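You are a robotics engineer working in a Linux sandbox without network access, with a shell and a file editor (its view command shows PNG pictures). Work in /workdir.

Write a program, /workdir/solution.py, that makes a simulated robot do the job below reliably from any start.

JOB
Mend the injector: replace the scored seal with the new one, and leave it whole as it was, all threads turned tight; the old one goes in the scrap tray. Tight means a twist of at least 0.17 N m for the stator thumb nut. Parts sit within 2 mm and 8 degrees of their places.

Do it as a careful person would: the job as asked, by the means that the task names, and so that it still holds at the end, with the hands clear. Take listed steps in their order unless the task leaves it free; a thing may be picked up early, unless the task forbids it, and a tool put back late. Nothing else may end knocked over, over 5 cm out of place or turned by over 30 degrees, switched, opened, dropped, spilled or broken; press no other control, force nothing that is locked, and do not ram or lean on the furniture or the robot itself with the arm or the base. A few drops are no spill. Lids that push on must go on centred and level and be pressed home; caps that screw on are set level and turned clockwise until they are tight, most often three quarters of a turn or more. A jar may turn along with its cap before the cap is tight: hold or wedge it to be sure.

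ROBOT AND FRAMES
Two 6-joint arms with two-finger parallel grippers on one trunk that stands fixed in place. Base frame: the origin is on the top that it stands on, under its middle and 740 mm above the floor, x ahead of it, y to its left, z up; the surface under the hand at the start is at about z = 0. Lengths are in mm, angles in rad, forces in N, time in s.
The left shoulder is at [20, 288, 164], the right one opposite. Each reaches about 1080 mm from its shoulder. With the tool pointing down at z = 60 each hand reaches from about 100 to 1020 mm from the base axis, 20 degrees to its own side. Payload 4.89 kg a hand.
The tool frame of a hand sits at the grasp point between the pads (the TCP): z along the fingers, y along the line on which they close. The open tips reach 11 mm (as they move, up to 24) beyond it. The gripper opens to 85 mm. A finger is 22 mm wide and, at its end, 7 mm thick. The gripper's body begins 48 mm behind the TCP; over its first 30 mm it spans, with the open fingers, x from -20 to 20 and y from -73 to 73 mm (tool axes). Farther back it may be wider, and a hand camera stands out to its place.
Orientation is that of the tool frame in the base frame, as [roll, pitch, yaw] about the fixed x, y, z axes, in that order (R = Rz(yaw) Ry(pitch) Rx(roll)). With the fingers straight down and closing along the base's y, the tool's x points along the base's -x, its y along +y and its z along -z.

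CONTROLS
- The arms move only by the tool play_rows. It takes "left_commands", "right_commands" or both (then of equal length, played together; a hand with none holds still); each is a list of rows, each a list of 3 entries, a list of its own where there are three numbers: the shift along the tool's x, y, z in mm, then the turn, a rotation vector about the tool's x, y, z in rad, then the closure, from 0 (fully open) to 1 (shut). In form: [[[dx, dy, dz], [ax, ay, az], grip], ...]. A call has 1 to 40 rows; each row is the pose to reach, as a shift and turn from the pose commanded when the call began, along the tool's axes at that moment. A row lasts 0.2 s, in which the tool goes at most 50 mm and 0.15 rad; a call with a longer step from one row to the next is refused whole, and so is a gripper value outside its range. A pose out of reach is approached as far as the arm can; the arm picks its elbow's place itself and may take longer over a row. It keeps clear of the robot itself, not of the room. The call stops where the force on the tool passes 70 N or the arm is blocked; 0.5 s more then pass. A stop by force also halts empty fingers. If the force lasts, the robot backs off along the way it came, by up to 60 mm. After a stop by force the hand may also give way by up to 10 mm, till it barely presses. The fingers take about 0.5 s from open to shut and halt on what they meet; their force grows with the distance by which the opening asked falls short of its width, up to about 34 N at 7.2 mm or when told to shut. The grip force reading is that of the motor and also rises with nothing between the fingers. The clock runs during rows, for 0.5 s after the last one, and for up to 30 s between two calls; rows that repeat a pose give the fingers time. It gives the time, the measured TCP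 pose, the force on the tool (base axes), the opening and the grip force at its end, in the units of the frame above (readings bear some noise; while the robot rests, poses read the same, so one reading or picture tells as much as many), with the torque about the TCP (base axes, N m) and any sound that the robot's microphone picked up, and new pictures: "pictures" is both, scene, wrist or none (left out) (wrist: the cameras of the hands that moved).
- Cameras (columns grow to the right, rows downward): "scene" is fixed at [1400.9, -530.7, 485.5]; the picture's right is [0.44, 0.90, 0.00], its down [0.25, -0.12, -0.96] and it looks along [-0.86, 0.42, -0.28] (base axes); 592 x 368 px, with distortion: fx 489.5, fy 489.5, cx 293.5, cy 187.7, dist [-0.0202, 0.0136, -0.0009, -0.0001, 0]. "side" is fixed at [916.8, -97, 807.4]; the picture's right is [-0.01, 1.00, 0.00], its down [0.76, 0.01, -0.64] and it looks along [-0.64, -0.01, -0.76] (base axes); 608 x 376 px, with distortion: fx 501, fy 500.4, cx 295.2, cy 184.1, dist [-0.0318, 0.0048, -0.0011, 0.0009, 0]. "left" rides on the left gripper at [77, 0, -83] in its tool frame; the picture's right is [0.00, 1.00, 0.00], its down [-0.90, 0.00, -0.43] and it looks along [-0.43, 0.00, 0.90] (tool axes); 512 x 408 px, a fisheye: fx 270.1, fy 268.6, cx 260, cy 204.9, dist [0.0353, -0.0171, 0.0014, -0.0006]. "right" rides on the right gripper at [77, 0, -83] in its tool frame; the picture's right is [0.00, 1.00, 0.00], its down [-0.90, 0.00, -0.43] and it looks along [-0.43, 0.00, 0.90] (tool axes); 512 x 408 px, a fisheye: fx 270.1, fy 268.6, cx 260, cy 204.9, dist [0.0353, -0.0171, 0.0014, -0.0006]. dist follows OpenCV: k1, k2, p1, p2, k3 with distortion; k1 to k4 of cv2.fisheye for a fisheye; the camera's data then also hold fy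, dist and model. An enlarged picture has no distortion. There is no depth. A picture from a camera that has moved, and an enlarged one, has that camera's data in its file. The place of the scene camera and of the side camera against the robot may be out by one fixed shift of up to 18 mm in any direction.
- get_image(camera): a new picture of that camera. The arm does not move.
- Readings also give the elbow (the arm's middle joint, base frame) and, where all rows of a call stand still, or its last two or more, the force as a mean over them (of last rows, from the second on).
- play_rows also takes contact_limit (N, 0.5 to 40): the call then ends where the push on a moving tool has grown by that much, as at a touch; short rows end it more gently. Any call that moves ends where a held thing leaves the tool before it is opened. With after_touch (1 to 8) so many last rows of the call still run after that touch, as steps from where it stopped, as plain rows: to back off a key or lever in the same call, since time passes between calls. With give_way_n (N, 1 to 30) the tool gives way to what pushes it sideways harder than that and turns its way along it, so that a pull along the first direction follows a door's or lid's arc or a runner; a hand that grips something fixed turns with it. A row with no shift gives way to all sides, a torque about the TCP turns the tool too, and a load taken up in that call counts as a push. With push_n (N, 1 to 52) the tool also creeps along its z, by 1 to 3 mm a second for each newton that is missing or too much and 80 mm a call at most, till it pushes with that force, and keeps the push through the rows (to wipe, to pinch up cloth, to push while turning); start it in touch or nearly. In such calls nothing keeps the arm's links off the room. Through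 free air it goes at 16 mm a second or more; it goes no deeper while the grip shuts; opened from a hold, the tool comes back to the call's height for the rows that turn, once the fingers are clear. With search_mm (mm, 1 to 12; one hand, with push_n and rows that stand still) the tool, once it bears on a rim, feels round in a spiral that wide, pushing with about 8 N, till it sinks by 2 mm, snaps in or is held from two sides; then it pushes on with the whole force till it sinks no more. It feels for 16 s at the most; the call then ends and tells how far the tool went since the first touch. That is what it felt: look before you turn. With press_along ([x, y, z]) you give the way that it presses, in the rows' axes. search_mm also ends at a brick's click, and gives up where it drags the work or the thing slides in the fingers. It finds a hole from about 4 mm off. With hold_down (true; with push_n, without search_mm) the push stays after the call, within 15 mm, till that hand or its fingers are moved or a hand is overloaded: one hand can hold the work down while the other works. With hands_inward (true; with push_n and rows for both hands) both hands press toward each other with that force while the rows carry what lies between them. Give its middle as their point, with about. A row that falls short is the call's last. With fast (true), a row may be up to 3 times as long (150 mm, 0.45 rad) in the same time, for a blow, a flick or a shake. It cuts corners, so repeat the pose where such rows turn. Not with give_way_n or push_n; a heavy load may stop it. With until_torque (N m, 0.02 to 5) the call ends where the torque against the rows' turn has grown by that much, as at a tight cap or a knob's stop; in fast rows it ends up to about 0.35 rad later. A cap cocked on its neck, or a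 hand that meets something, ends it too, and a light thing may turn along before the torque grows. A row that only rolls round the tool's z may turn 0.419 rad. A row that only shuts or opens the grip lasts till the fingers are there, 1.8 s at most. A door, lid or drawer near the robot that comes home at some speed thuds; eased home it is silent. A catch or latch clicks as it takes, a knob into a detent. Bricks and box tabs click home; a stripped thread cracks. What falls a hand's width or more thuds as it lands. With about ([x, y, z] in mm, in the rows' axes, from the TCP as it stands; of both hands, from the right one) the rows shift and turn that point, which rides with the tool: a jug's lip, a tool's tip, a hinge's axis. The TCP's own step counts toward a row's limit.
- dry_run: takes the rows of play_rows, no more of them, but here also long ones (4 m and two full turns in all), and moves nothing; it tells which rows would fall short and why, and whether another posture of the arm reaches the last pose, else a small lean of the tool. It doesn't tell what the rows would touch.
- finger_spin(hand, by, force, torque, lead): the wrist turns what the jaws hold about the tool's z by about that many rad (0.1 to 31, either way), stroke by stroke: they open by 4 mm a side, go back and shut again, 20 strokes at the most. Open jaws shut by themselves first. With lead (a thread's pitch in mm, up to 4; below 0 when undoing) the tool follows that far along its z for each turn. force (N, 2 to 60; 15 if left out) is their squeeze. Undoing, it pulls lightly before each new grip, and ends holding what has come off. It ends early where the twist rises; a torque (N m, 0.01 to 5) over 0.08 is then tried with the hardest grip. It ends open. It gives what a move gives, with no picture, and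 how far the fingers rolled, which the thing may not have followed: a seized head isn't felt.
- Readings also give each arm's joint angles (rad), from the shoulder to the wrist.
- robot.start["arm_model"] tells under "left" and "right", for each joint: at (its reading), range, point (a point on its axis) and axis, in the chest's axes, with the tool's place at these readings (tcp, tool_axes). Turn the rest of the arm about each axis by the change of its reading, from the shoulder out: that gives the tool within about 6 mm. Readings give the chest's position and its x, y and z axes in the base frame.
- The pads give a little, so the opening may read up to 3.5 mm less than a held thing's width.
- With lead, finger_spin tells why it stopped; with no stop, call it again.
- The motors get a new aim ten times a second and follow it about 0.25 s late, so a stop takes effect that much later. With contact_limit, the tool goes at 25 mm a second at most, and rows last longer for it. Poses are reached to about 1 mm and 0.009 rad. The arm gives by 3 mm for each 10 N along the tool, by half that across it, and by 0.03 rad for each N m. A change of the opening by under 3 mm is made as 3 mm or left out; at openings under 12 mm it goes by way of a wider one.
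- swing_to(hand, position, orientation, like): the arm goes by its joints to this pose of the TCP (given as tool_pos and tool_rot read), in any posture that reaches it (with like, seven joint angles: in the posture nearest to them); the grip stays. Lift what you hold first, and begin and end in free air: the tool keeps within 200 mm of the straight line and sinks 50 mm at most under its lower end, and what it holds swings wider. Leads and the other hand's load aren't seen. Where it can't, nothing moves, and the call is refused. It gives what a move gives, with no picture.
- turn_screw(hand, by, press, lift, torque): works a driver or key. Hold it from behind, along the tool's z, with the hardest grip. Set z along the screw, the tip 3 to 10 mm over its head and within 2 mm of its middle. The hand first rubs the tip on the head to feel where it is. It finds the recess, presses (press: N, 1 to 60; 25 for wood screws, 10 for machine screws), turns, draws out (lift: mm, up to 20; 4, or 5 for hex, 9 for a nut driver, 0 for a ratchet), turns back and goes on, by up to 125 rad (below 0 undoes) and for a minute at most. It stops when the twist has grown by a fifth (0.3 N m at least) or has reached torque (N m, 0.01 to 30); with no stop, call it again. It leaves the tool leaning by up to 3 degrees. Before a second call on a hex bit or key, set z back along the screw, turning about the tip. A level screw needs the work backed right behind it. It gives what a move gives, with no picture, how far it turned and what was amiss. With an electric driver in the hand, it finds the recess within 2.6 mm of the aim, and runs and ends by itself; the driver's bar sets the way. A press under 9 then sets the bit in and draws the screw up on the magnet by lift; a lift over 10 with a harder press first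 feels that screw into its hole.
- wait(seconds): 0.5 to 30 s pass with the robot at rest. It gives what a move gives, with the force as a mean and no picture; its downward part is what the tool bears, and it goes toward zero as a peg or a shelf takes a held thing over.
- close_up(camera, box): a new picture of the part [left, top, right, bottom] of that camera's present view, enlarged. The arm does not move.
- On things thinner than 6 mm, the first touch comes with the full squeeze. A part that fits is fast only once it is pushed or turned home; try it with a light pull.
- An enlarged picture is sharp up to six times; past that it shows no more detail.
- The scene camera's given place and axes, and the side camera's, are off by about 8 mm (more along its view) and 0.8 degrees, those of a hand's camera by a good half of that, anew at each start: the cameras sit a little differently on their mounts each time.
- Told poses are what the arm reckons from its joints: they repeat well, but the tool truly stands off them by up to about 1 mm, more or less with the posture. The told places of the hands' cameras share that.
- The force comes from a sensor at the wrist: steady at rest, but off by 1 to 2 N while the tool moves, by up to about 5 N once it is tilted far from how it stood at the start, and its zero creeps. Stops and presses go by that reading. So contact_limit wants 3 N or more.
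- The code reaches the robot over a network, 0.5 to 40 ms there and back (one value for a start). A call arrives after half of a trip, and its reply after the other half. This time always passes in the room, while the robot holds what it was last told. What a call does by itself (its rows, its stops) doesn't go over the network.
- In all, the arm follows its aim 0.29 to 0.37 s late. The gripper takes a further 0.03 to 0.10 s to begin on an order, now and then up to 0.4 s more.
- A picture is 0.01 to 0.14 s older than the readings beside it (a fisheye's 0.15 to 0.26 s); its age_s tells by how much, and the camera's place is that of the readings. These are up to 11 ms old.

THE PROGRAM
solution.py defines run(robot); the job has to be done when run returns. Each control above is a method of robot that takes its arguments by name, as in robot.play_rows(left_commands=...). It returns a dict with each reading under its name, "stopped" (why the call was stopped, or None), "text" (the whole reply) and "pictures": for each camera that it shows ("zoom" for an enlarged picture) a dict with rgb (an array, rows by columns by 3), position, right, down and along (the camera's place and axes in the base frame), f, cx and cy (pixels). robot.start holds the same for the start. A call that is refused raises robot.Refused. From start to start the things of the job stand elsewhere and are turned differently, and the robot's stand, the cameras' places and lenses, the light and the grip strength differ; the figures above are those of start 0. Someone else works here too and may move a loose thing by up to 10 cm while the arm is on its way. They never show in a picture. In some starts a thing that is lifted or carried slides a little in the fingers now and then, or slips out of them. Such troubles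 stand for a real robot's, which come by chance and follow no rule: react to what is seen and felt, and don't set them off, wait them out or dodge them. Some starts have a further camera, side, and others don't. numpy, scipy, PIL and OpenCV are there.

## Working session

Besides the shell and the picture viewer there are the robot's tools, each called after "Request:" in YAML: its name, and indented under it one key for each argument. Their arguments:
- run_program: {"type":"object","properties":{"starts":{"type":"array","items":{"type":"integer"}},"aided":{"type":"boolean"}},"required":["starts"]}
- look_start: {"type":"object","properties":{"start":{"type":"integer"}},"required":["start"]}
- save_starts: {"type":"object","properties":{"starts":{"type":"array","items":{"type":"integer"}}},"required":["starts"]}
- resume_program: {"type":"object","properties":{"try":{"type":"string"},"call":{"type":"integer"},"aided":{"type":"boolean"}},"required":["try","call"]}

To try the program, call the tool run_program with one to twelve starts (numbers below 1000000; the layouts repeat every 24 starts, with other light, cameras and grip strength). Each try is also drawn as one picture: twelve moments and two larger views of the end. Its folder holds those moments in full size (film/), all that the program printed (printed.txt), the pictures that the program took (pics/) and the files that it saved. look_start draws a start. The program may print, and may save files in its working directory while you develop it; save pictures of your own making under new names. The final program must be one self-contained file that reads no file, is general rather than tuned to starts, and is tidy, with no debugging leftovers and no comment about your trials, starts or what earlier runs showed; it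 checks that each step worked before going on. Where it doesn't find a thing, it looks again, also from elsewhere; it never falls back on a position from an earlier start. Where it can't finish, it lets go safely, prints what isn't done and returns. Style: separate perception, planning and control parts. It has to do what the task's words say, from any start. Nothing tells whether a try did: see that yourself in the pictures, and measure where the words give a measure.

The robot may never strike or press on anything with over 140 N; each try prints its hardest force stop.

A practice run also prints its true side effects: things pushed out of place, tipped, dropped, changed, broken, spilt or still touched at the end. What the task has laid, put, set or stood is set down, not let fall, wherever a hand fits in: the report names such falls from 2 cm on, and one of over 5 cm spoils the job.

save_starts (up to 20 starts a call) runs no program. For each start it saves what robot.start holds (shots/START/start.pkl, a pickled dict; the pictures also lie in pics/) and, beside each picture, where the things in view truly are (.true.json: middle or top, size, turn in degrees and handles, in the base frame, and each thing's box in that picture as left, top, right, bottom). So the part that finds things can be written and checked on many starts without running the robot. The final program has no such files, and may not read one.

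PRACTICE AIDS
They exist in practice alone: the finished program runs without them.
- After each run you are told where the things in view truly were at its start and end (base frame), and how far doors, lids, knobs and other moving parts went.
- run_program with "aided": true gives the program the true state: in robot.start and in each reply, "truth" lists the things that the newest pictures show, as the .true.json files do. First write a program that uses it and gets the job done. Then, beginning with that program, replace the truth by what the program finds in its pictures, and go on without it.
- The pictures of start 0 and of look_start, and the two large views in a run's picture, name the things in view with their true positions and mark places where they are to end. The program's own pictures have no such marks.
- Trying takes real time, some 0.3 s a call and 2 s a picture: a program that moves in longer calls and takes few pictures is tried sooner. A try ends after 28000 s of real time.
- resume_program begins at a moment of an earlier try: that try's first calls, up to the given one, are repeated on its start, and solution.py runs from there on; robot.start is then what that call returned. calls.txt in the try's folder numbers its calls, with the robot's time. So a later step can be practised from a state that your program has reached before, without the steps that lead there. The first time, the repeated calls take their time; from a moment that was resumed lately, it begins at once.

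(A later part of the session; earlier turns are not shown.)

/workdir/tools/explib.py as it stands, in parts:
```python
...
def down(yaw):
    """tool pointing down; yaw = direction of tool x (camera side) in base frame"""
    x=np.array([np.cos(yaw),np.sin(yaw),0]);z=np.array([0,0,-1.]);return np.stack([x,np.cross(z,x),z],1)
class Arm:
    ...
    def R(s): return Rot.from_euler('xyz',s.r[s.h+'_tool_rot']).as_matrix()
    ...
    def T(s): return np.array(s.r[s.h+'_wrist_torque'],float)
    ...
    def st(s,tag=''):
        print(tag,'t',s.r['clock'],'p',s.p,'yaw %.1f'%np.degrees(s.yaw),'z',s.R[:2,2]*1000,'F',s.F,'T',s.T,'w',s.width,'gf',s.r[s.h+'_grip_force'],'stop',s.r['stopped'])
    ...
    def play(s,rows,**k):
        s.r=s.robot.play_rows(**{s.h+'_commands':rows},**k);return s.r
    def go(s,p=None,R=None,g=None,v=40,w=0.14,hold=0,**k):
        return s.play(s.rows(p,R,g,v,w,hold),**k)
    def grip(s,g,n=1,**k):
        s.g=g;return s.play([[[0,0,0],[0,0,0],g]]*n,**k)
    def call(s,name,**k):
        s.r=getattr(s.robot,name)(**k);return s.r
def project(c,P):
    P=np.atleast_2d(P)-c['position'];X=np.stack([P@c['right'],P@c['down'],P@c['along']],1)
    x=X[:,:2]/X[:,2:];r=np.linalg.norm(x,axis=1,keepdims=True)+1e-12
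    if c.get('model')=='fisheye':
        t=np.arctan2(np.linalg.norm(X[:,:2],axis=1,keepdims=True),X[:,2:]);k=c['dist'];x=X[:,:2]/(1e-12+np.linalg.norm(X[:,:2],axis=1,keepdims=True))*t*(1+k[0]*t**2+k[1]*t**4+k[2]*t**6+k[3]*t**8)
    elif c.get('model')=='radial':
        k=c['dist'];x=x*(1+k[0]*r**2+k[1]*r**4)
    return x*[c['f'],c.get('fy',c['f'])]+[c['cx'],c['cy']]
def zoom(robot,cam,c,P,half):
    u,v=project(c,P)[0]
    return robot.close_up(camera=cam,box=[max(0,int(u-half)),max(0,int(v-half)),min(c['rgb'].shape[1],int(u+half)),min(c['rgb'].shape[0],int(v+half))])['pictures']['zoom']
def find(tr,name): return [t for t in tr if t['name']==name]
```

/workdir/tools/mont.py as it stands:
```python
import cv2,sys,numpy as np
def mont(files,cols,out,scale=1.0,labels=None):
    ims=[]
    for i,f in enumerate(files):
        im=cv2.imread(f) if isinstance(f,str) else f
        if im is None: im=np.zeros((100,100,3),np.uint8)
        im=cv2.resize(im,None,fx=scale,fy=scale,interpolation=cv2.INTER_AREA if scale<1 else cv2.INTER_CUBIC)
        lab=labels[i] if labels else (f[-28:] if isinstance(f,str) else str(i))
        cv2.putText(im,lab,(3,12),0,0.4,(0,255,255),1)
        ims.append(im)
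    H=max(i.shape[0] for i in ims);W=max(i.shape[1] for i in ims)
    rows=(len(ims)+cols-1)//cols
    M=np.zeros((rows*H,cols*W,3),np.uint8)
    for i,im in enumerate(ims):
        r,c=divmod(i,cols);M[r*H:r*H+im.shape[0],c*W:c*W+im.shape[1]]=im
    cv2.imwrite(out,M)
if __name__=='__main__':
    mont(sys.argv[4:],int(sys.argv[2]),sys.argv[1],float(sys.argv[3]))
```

View /workdir/view/a.jpg

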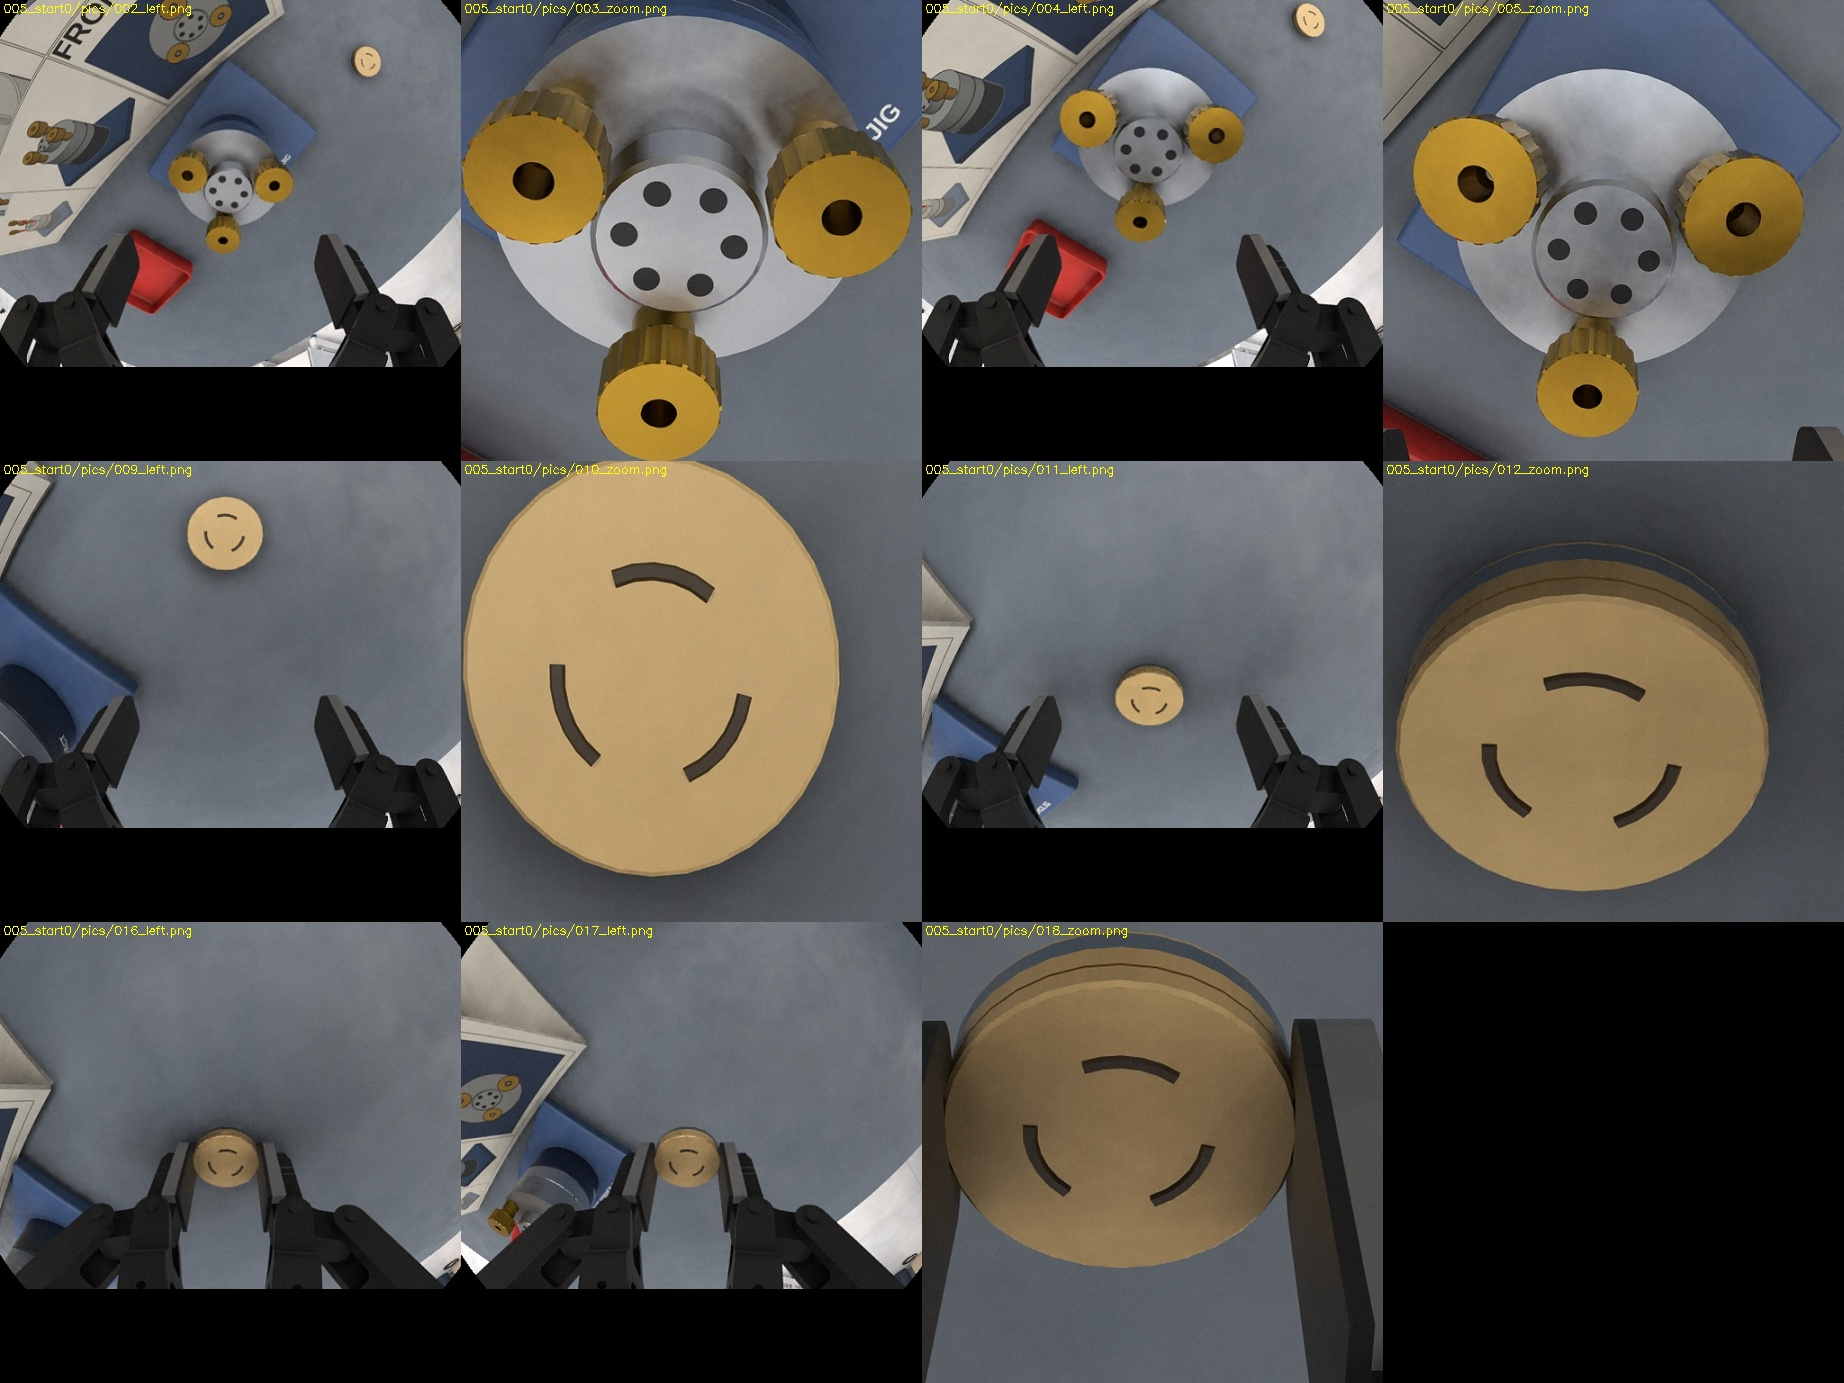

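```bash
cd /workdir; cat >> tools/explib.py <<'E'
def extra(r):
    return ' | '.join(l for l in r['text'].split('\n') if not l.startswith(('left_','right_','chest','clock')))
E
cat > exp.py <<'E'
def run(robot):
    tr=robot.start['truth']
    C=np.array(find(tr,'valve stator')[0]['centre']);S=np.array([217,36,4.])
    a=Arm(robot,'left');a.g=1-29/85
    a.go([450,36,300])
    R0=a.R
    a.go([560,36,400],Rot.from_euler('y',-100,degrees=True).as_matrix()@R0,pictures='scene');a.st()
    P=a.p+a.R@[0,0,25]
    for cam in ('scene','side'):
        zoom(robot,cam,a.r['pictures'][cam],P,30)
    a.go([450,36,300],down(np.pi));a.go([217,36,127]);a.go([217,36,32]);a.go([217,36,24],contact_limit=4,v=2);a.st('set')
    a.grip(0.4);a.go([217,36,170])
    N=np.array([347,-109,114.])
    yaw=np.arctan2(*(C-N)[1::-1])
    a.go([N[0],N[1],160],down(yaw),g=1-36/85);a.st()
    a.go([N[0],N[1],124],contact_limit=5,v=5,pictures='wrist');a.st()
    a.grip(1-22/85,pictures='wrist');a.st('grip')
    for i in range(4):
        a.call('finger_spin',hand='left',by=-6.28,force=30,torque=0.6,lead=-1.0);a.st('spin');print(extra(a.r))
        print([t for t in a.r.get('truth',[]) if 'nut' in t['name']])
        r=robot.get_image(camera='left')
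        print([(t['centre'],t['yaw']) for t in r.get('truth',[]) if 'nut' in t['name']])
        if 'off' in extra(a.r):break
E
cat tools/explib.py exp.py > solution.py
```

```text
(no output)
```

Request:
resume_program:
  try: "005_start0"
  call: 15
  aided: true

```text
start 0: the program crashed; ended at 20 s after 3 calls; force stops 0; side effects: iv seal is still touched; picture: runs/006_start0/film.png
truly, at the start (base frame, mm): new seal middle [217.0, 36.0, 4.0], turned 21.0 degrees; valve stator middle [317.0, -105.0, 81.0], turned 142.0 degrees; stator thumb nut middle [299.0, -128.0, 99.0], turned 142.0 degrees; stator thumb nut middle [347.0, -109.0, 99.0], turned 142.0 degrees; stator thumb nut middle [306.0, -77.0, 99.0], turned 142.0 degrees; scrap top [497.0, -231.0, 4.0], turned 142.0 degrees; leaflet middle [242.0, -275.0, 133.0], turned 131.0 degrees; scrap tray middle [497.0, -231.0, 13.0], turned 142.0 degrees; injector body middle [317.0, -105.0, 49.0], turned 142.0 degrees
truly, at the end (base frame, mm): new seal middle [583.0, 34.0, 404.0], turned 114.0 degrees; valve stator middle [317.0, -105.0, 81.0], turned 142.0 degrees; stator thumb nut middle [299.0, -128.0, 99.0], turned 142.0 degrees; stator thumb nut middle [347.0, -109.0, 99.0], turned 142.0 degrees; stator thumb nut middle [306.0, -77.0, 99.0], turned 142.0 degrees; scrap top [497.0, -231.0, 4.0], turned 142.0 degrees; leaflet middle [242.0, -275.0, 133.0], turned 131.0 degrees; scrap tray middle [497.0, -231.0, 13.0], turned 142.0 degrees; injector body middle [317.0, -105.0, 49.0], turned 142.0 degrees
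 t 20.1 p [559.5  35.4 400.9] yaw -1.0 z [984.23  -3.72] F [ 0.  -1.2 -0.9] T [-0.11 -0.17  0.17] w 32.0 gf 19.2 stop None
Traceback (most recent call last):
  File "solution.py", line 64, in run
    zoom(robot,cam,a.r['pictures'][cam],P,30)
                   ~~~~~~~~~~~~~~~^^^^^
KeyError: 'side'
```

```bash
cd /workdir; sed -i "s/for cam in ('scene','side'):/for cam in ('scene',):/" exp.py; cat tools/explib.py exp.py > solution.py
```

```text
(no output)
```

Request:
resume_program:
  try: "005_start0"
  call: 15
  aided: true

```text
start 0: the program ran to its end; ended at 180 s after 20 calls; force stops 0; side effects: none; picture: runs/007_start0/film.png
truly, at the start (base frame, mm): new seal middle [217.0, 36.0, 4.0], turned 21.0 degrees; valve stator middle [317.0, -105.0, 81.0], turned 142.0 degrees; stator thumb nut middle [299.0, -128.0, 99.0], turned 142.0 degrees; stator thumb nut middle [347.0, -109.0, 99.0], turned 142.0 degrees; stator thumb nut middle [306.0, -77.0, 99.0], turned 142.0 degrees; scrap top [497.0, -231.0, 4.0], turned 142.0 degrees; leaflet middle [242.0, -275.0, 133.0], turned 131.0 degrees; scrap tray middle [497.0, -231.0, 13.0], turned 142.0 degrees; injector body middle [317.0, -105.0, 49.0], turned 142.0 degrees
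truly, at the end (base frame, mm): new seal middle [217.0, 35.0, 4.0], turned 22.0 degrees; valve stator middle [317.0, -105.0, 81.0], turned 142.0 degrees; stator thumb nut middle [299.0, -128.0, 99.0], turned 142.0 degrees; stator thumb nut middle [347.0, -109.0, 103.0], turned 141.0 degrees; stator thumb nut middle [306.0, -77.0, 99.0], turned 142.0 degrees; scrap top [497.0, -231.0, 4.0], turned 142.0 degrees; injector body middle [317.0, -105.0, 49.0], turned 142.0 degrees; leaflet middle [242.0, -275.0, 133.0], turned 131.0 degrees; scrap tray middle [497.0, -231.0, 13.0], turned 142.0 degrees
84.0, 114.0]}, {'name': 'stator thumb nut', 'centre': [347.0, -109.0, 100.0], 'size': [24.0, 24.0, 30.0], 'yaw': 142.0, 'tilt': 0, 'foot_top_z': [85.0, 115.0]}, {'name': 'stator thumb nut', 'centre': [306.0, -77.0, 99.0], 'size': [24.0, 24.0, 30.0], 'yaw': 142.0, 'tilt': 0, 'foot_top_z': [84.0, 114.0]}]
[([299.0, -128.0, 99.0], 142.0), ([347.0, -109.0, 100.0], 142.0), ([306.0, -77.0, 99.0], 142.0)]
spin t 107.1 p [ 346.5 -108.2  126.1] yaw 171.9 z [-8.99  0.68] F [ 0.2  0.  -0.3] T [ 0.01  0.03 -0.01] w 36.0 gf 0.2 stop None
fingers rolled: -6.283 | strokes: 4
[{'name': 'stator thumb nut', 'centre': [299.0, -128.0, 99.0], 'size': [24.0, 24.0, 30.0], 'yaw': 142.0, 'tilt': 0, 'foot_top_z': [84.0, 114.0]}, {'name': 'stator thumb nut', 'centre': [347.0, -109.0, 101.0], 'size': [24.0, 24.0, 30.0], 'yaw': 142.0, 'tilt': 0, 'foot_top_z': [86.0, 116.0]}, {'name': 'stator thumb nut', 'centre': [306.0, -77.0, 99.0], 'size': [24.0, 24.0, 30.0], 'yaw': 142.0, 'tilt': 0, 'foot_top_z': [84.0, 114.0]}]
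[([299.0, -128.0, 99.0], 142.0), ([347.0, -109.0, 101.0], 142.0), ([306.0, -77.0, 99.0], 142.0)]
spin t 143.4 p [ 347.2 -108.1  126.7] yaw 171.5 z [-14.67  -3.47] F [ 0.2 -0.1  0.2] T [ 0.03  0.04 -0.01] w 36.0 gf 0.1 stop None
fingers rolled: -6.283 | strokes: 4
[{'name': 'stator thumb nut', 'centre': [299.0, -128.0, 99.0], 'size': [24.0, 24.0, 30.0], 'yaw': 142.0, 'tilt': 0, 'foot_top_z': [84.0, 114.0]}, {'name': 'stator thumb nut', 'centre': [347.0, -109.0, 102.0], 'size': [24.0, 24.0, 30.0], 'yaw': 141.0, 'tilt': 0, 'foot_top_z': [87.0, 117.0]}, {'name': 'stator thumb nut', 'centre': [306.0, -77.0, 99.0], 'size': [24.0, 24.0, 30.0], 'yaw': 142.0, 'tilt': 0, 'foot_top_z': [84.0, 114.0]}]
[([299.0, -128.0, 99.0], 142.0), ([347.0, -109.0, 102.0], 141.0), ([306.0, -77.0, 99.0], 142.0)]
spin t 179.8 p [ 347.2 -108.   127. ] yaw 171.4 z [-16.18 -13.32] F [ 0.3  0.6 -0.1] T [-0.09  0.07 -0.02] w 36.0 gf 0.2 stop None
fingers rolled: -6.283 | strokes: 4
[{'name': 'stator thumb nut', 'centre': [299.0, -128.0, 99.0], 'size': [24.0, 24.0, 30.0], 'yaw': 142.0, 'tilt': 0, 'foot_top_z': [84.0, 114.0]}, {'name': 'stator thumb nut', 'centre': [347.0, -109.0, 103.0], 'size': [24.0, 24.0, 30.0], 'yaw': 141.0, 'tilt': 0, 'foot_top_z': [88.0, 118.0]}, {'name': 'stator thumb nut', 'centre': [306.0, -77.0, 99.0], 'size': [24.0, 24.0, 30.0], 'yaw': 142.0, 'tilt': 0, 'foot_top_z': [84.0, 114.0]}]
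[([299.0, -128.0, 99.0], 142.0), ([347.0, -109.0, 103.0], 141.0), ([306.0, -77.0, 99.0], 142.0)]
```

```bash
cd /workdir; grep -v '^\[' runs/007_start0/printed.txt | cut -c1-220 | head -12; cat runs/007_start0/calls.txt | tail -22;  python3 tools/mont.py view/a.jpg 3 0.9 $(ls runs/007_start0/pics/*.png | grep -v 000_ | tail -7 | head -6)
```

```text
 t 20.0 p [559.8  35.9 400.6] yaw -2.3 z [985.12  -4.4 ] F [ 0.1 -1.2 -1. ] T [-0.11 -0.19  0.16] w 32.0 gf 19.2 stop None
set t 28.3 p [217.1  35.9  27.1] yaw -179.7 z [8.98 3.63] F [0.6 0.5 0.9] T [-0.06  0.09  0.01] w 32.0 gf 19.0 stop stopped in row 4 (left hand): the force on the tool changed by as much as was asked; the commanded pose 
 t 32.3 p [ 347.6 -110.2  159.4] yaw 172.5 z [-2.77  1.97] F [-0.3  0.8 -0.2] T [-0.11 -0.03 -0.01] w 36.0 gf 0.1 stop None
 t 34.5 p [ 346.6 -109.2  124.6] yaw 172.6 z [-0.21 -1.58] F [ 0.  -0.2  0.3] T [ 0.03  0.02 -0.01] w 36.0 gf 0.1 stop None
grip t 35.8 p [ 346.8 -108.1  124.3] yaw 172.3 z [0.48 3.56] F [1.  3.1 0.9] T [-0.04  0.04 -0.03] w 24.0 gf 19.6 stop None
spin t 71.2 p [ 346.9 -108.3  125.1] yaw 172.0 z [-3.74  2.13] F [0.4 0.2 0.1] T [0.   0.06 0.01] w 36.0 gf 0.1 stop None
fingers rolled: -6.283 | strokes: 4
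spin t 107.1 p [ 346.5 -108.2  126.1] yaw 171.9 z [-8.99  0.68] F [ 0.2  0.  -0.3] T [ 0.01  0.03 -0.01] w 36.0 gf 0.2 stop None
fingers rolled: -6.283 | strokes: 4
spin t 143.4 p [ 347.2 -108.1  126.7] yaw 171.5 z [-14.67  -3.47] F [ 0.2 -0.1  0.2] T [ 0.03  0.04 -0.01] w 36.0 gf 0.1 stop None
fingers rolled: -6.283 | strokes: 4
spin t 179.8 p [ 347.2 -108.   127. ] yaw 171.4 z [-16.18 -13.32] F [ 0.3  0.6 -0.1] T [-0.09  0.07 -0.02] w 36.0 gf 0.2 stop None
14 13.4 s play_rows
15 14.6 s play_rows
16 16.8 s play_rows
17 20.0 s play_rows
18 20.1 s close_up
19 23.3 s play_rows
20 25.5 s play_rows
21 26.7 s play_rows
22 28.3 s play_rows
23 29.3 s play_rows
24 30.7 s play_rows
25 32.3 s play_rows
26 34.5 s play_rows
27 35.8 s play_rows
28 71.2 s finger_spin
29 71.2 s get_image
30 107.1 s finger_spin
31 107.1 s get_image
32 143.4 s finger_spin
33 143.4 s get_image
34 179.8 s finger_spin
35 179.8 s get_image
```

View /workdir/view/a.jpg

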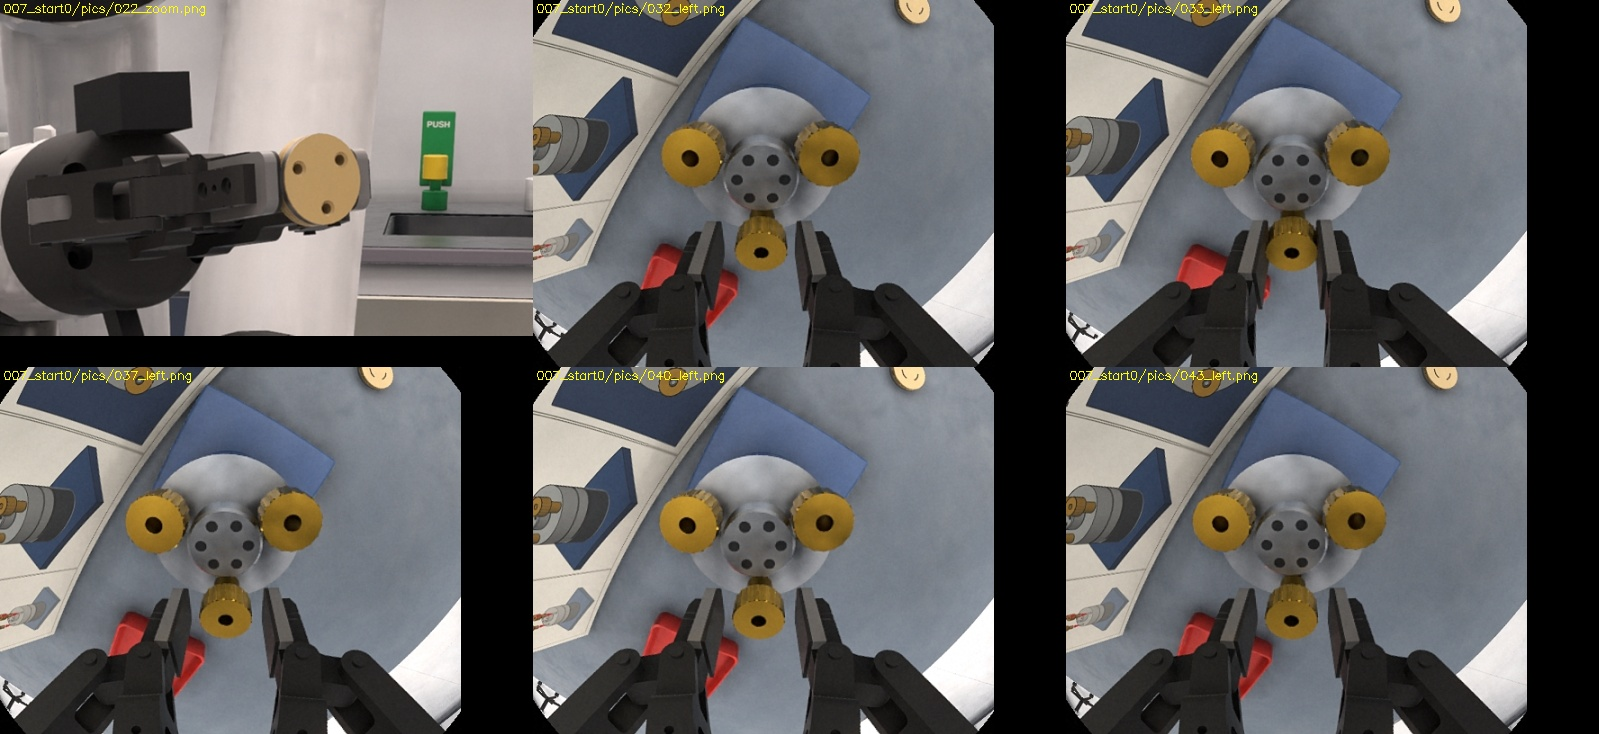

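```bash
cd /workdir
cat > exp.py <<'E'
def run(robot):
    a=Arm(robot,'left');a.g=1-36/85
    t0=time.time()
    a.go([347,-108.3,128],down(np.radians(172)));a.st()
    for i in range(5):
        a.call('finger_spin',hand='left',by=-12.56,force=15,lead=-1.0);a.st('spin');print(extra(a.r),time.time()-t0)
        r=robot.get_image(camera='left')
        print([(t['centre'],t['yaw']) for t in r.get('truth',[]) if 'nut' in t['name']])
        if a.width<30:break
    a.g=1-22/85
    a.go(a.p+[0,0,30],v=5,contact_limit=8,pictures='both');a.st()
    print([(t['centre'],t['yaw']) for t in a.r.get('truth',[]) if 'nut' in t['name']])
    zoom(robot,'left',a.r['pictures']['left'],[347,-109,110],60)
    zoom(robot,'scene',a.r['pictures']['scene'],[327,-109,100],30)
E
cat tools/explib.py exp.py > solution.py
```

```text
(no output)
```

Request:
resume_program:
  try: "007_start0"
  call: 35
  aided: true

```text
start 0: the program ran to its end; ended at 280 s after 8 calls; force stops 0; side effects: iv nut is still touched; picture: runs/008_start0/film.png
truly, at the start (base frame, mm): new seal middle [217.0, 36.0, 4.0], turned 21.0 degrees; valve stator middle [317.0, -105.0, 81.0], turned 142.0 degrees; stator thumb nut middle [299.0, -128.0, 99.0], turned 142.0 degrees; stator thumb nut middle [347.0, -109.0, 99.0], turned 142.0 degrees; stator thumb nut middle [306.0, -77.0, 99.0], turned 142.0 degrees; scrap top [497.0, -231.0, 4.0], turned 142.0 degrees; leaflet middle [242.0, -275.0, 133.0], turned 131.0 degrees; scrap tray middle [497.0, -231.0, 13.0], turned 142.0 degrees; injector body middle [317.0, -105.0, 49.0], turned 142.0 degrees
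truly, at the end (base frame, mm): new seal middle [217.0, 35.0, 4.0], turned 22.0 degrees; valve stator middle [317.0, -105.0, 81.0], turned 142.0 degrees; stator thumb nut middle [299.0, -128.0, 99.0], turned 142.0 degrees; stator thumb nut middle [347.0, -109.0, 141.0], turned -109.0 degrees; stator thumb nut middle [306.0, -77.0, 99.0], turned 142.0 degrees; scrap top [497.0, -231.0, 4.0], turned 142.0 degrees; injector body middle [317.0, -105.0, 49.0], turned 142.0 degrees; leaflet middle [242.0, -275.0, 133.0], turned 131.0 degrees; scrap tray middle [497.0, -231.0, 13.0], turned 142.0 degrees
 t 180.7 p [ 347.  -108.5  128. ] yaw 172.0 z [-2.2 -1.3] F [ 0.   0.7 -0.7] T [-0.1   0.01  0.  ] w 35.5 gf 0.0 stop None
spin t 242.0 p [ 347.3 -108.2  129.9] yaw 171.3 z [-6.07  6.59] F [0.3 0.  0. ] T [ 0.02  0.03 -0.01] w 36.0 gf 0.1 stop None
fingers rolled: -12.566 | strokes: 6 101.51768136024475
[([299.0, -128.0, 99.0], 142.0), ([347.0, -109.0, 105.0], 140.0), ([306.0, -77.0, 99.0], 142.0)]
spin t 278.2 p [ 347.  -108.   136.3] yaw -78.5 z [-6.11 12.02] F [-0.2  0.2 -1.5] T [-0.02 -0.02  0.  ] w 24.0 gf 33.5 stop it has come off its thread and is still held
fingers rolled: -8.203 | strokes: 4 | stopped: it has come off its thread and is still held 164.80196857452393
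[([299.0, -128.0, 99.0], 142.0), ([347.0, -109.0, 110.0], -109.0), ([306.0, -77.0, 99.0], 142.0)]
 t 280.3 p [ 347.2 -108.5  166.5] yaw -78.5 z [-6.11 12.02] F [ 0.1  0.5 -1.5] T [-0.05  0.02 -0.01] w 24.0 gf 19.9 stop None
[([299.0, -128.0, 99.0], 142.0), ([347.0, -109.0, 141.0], -109.0), ([306.0, -77.0, 99.0], 142.0)]
```

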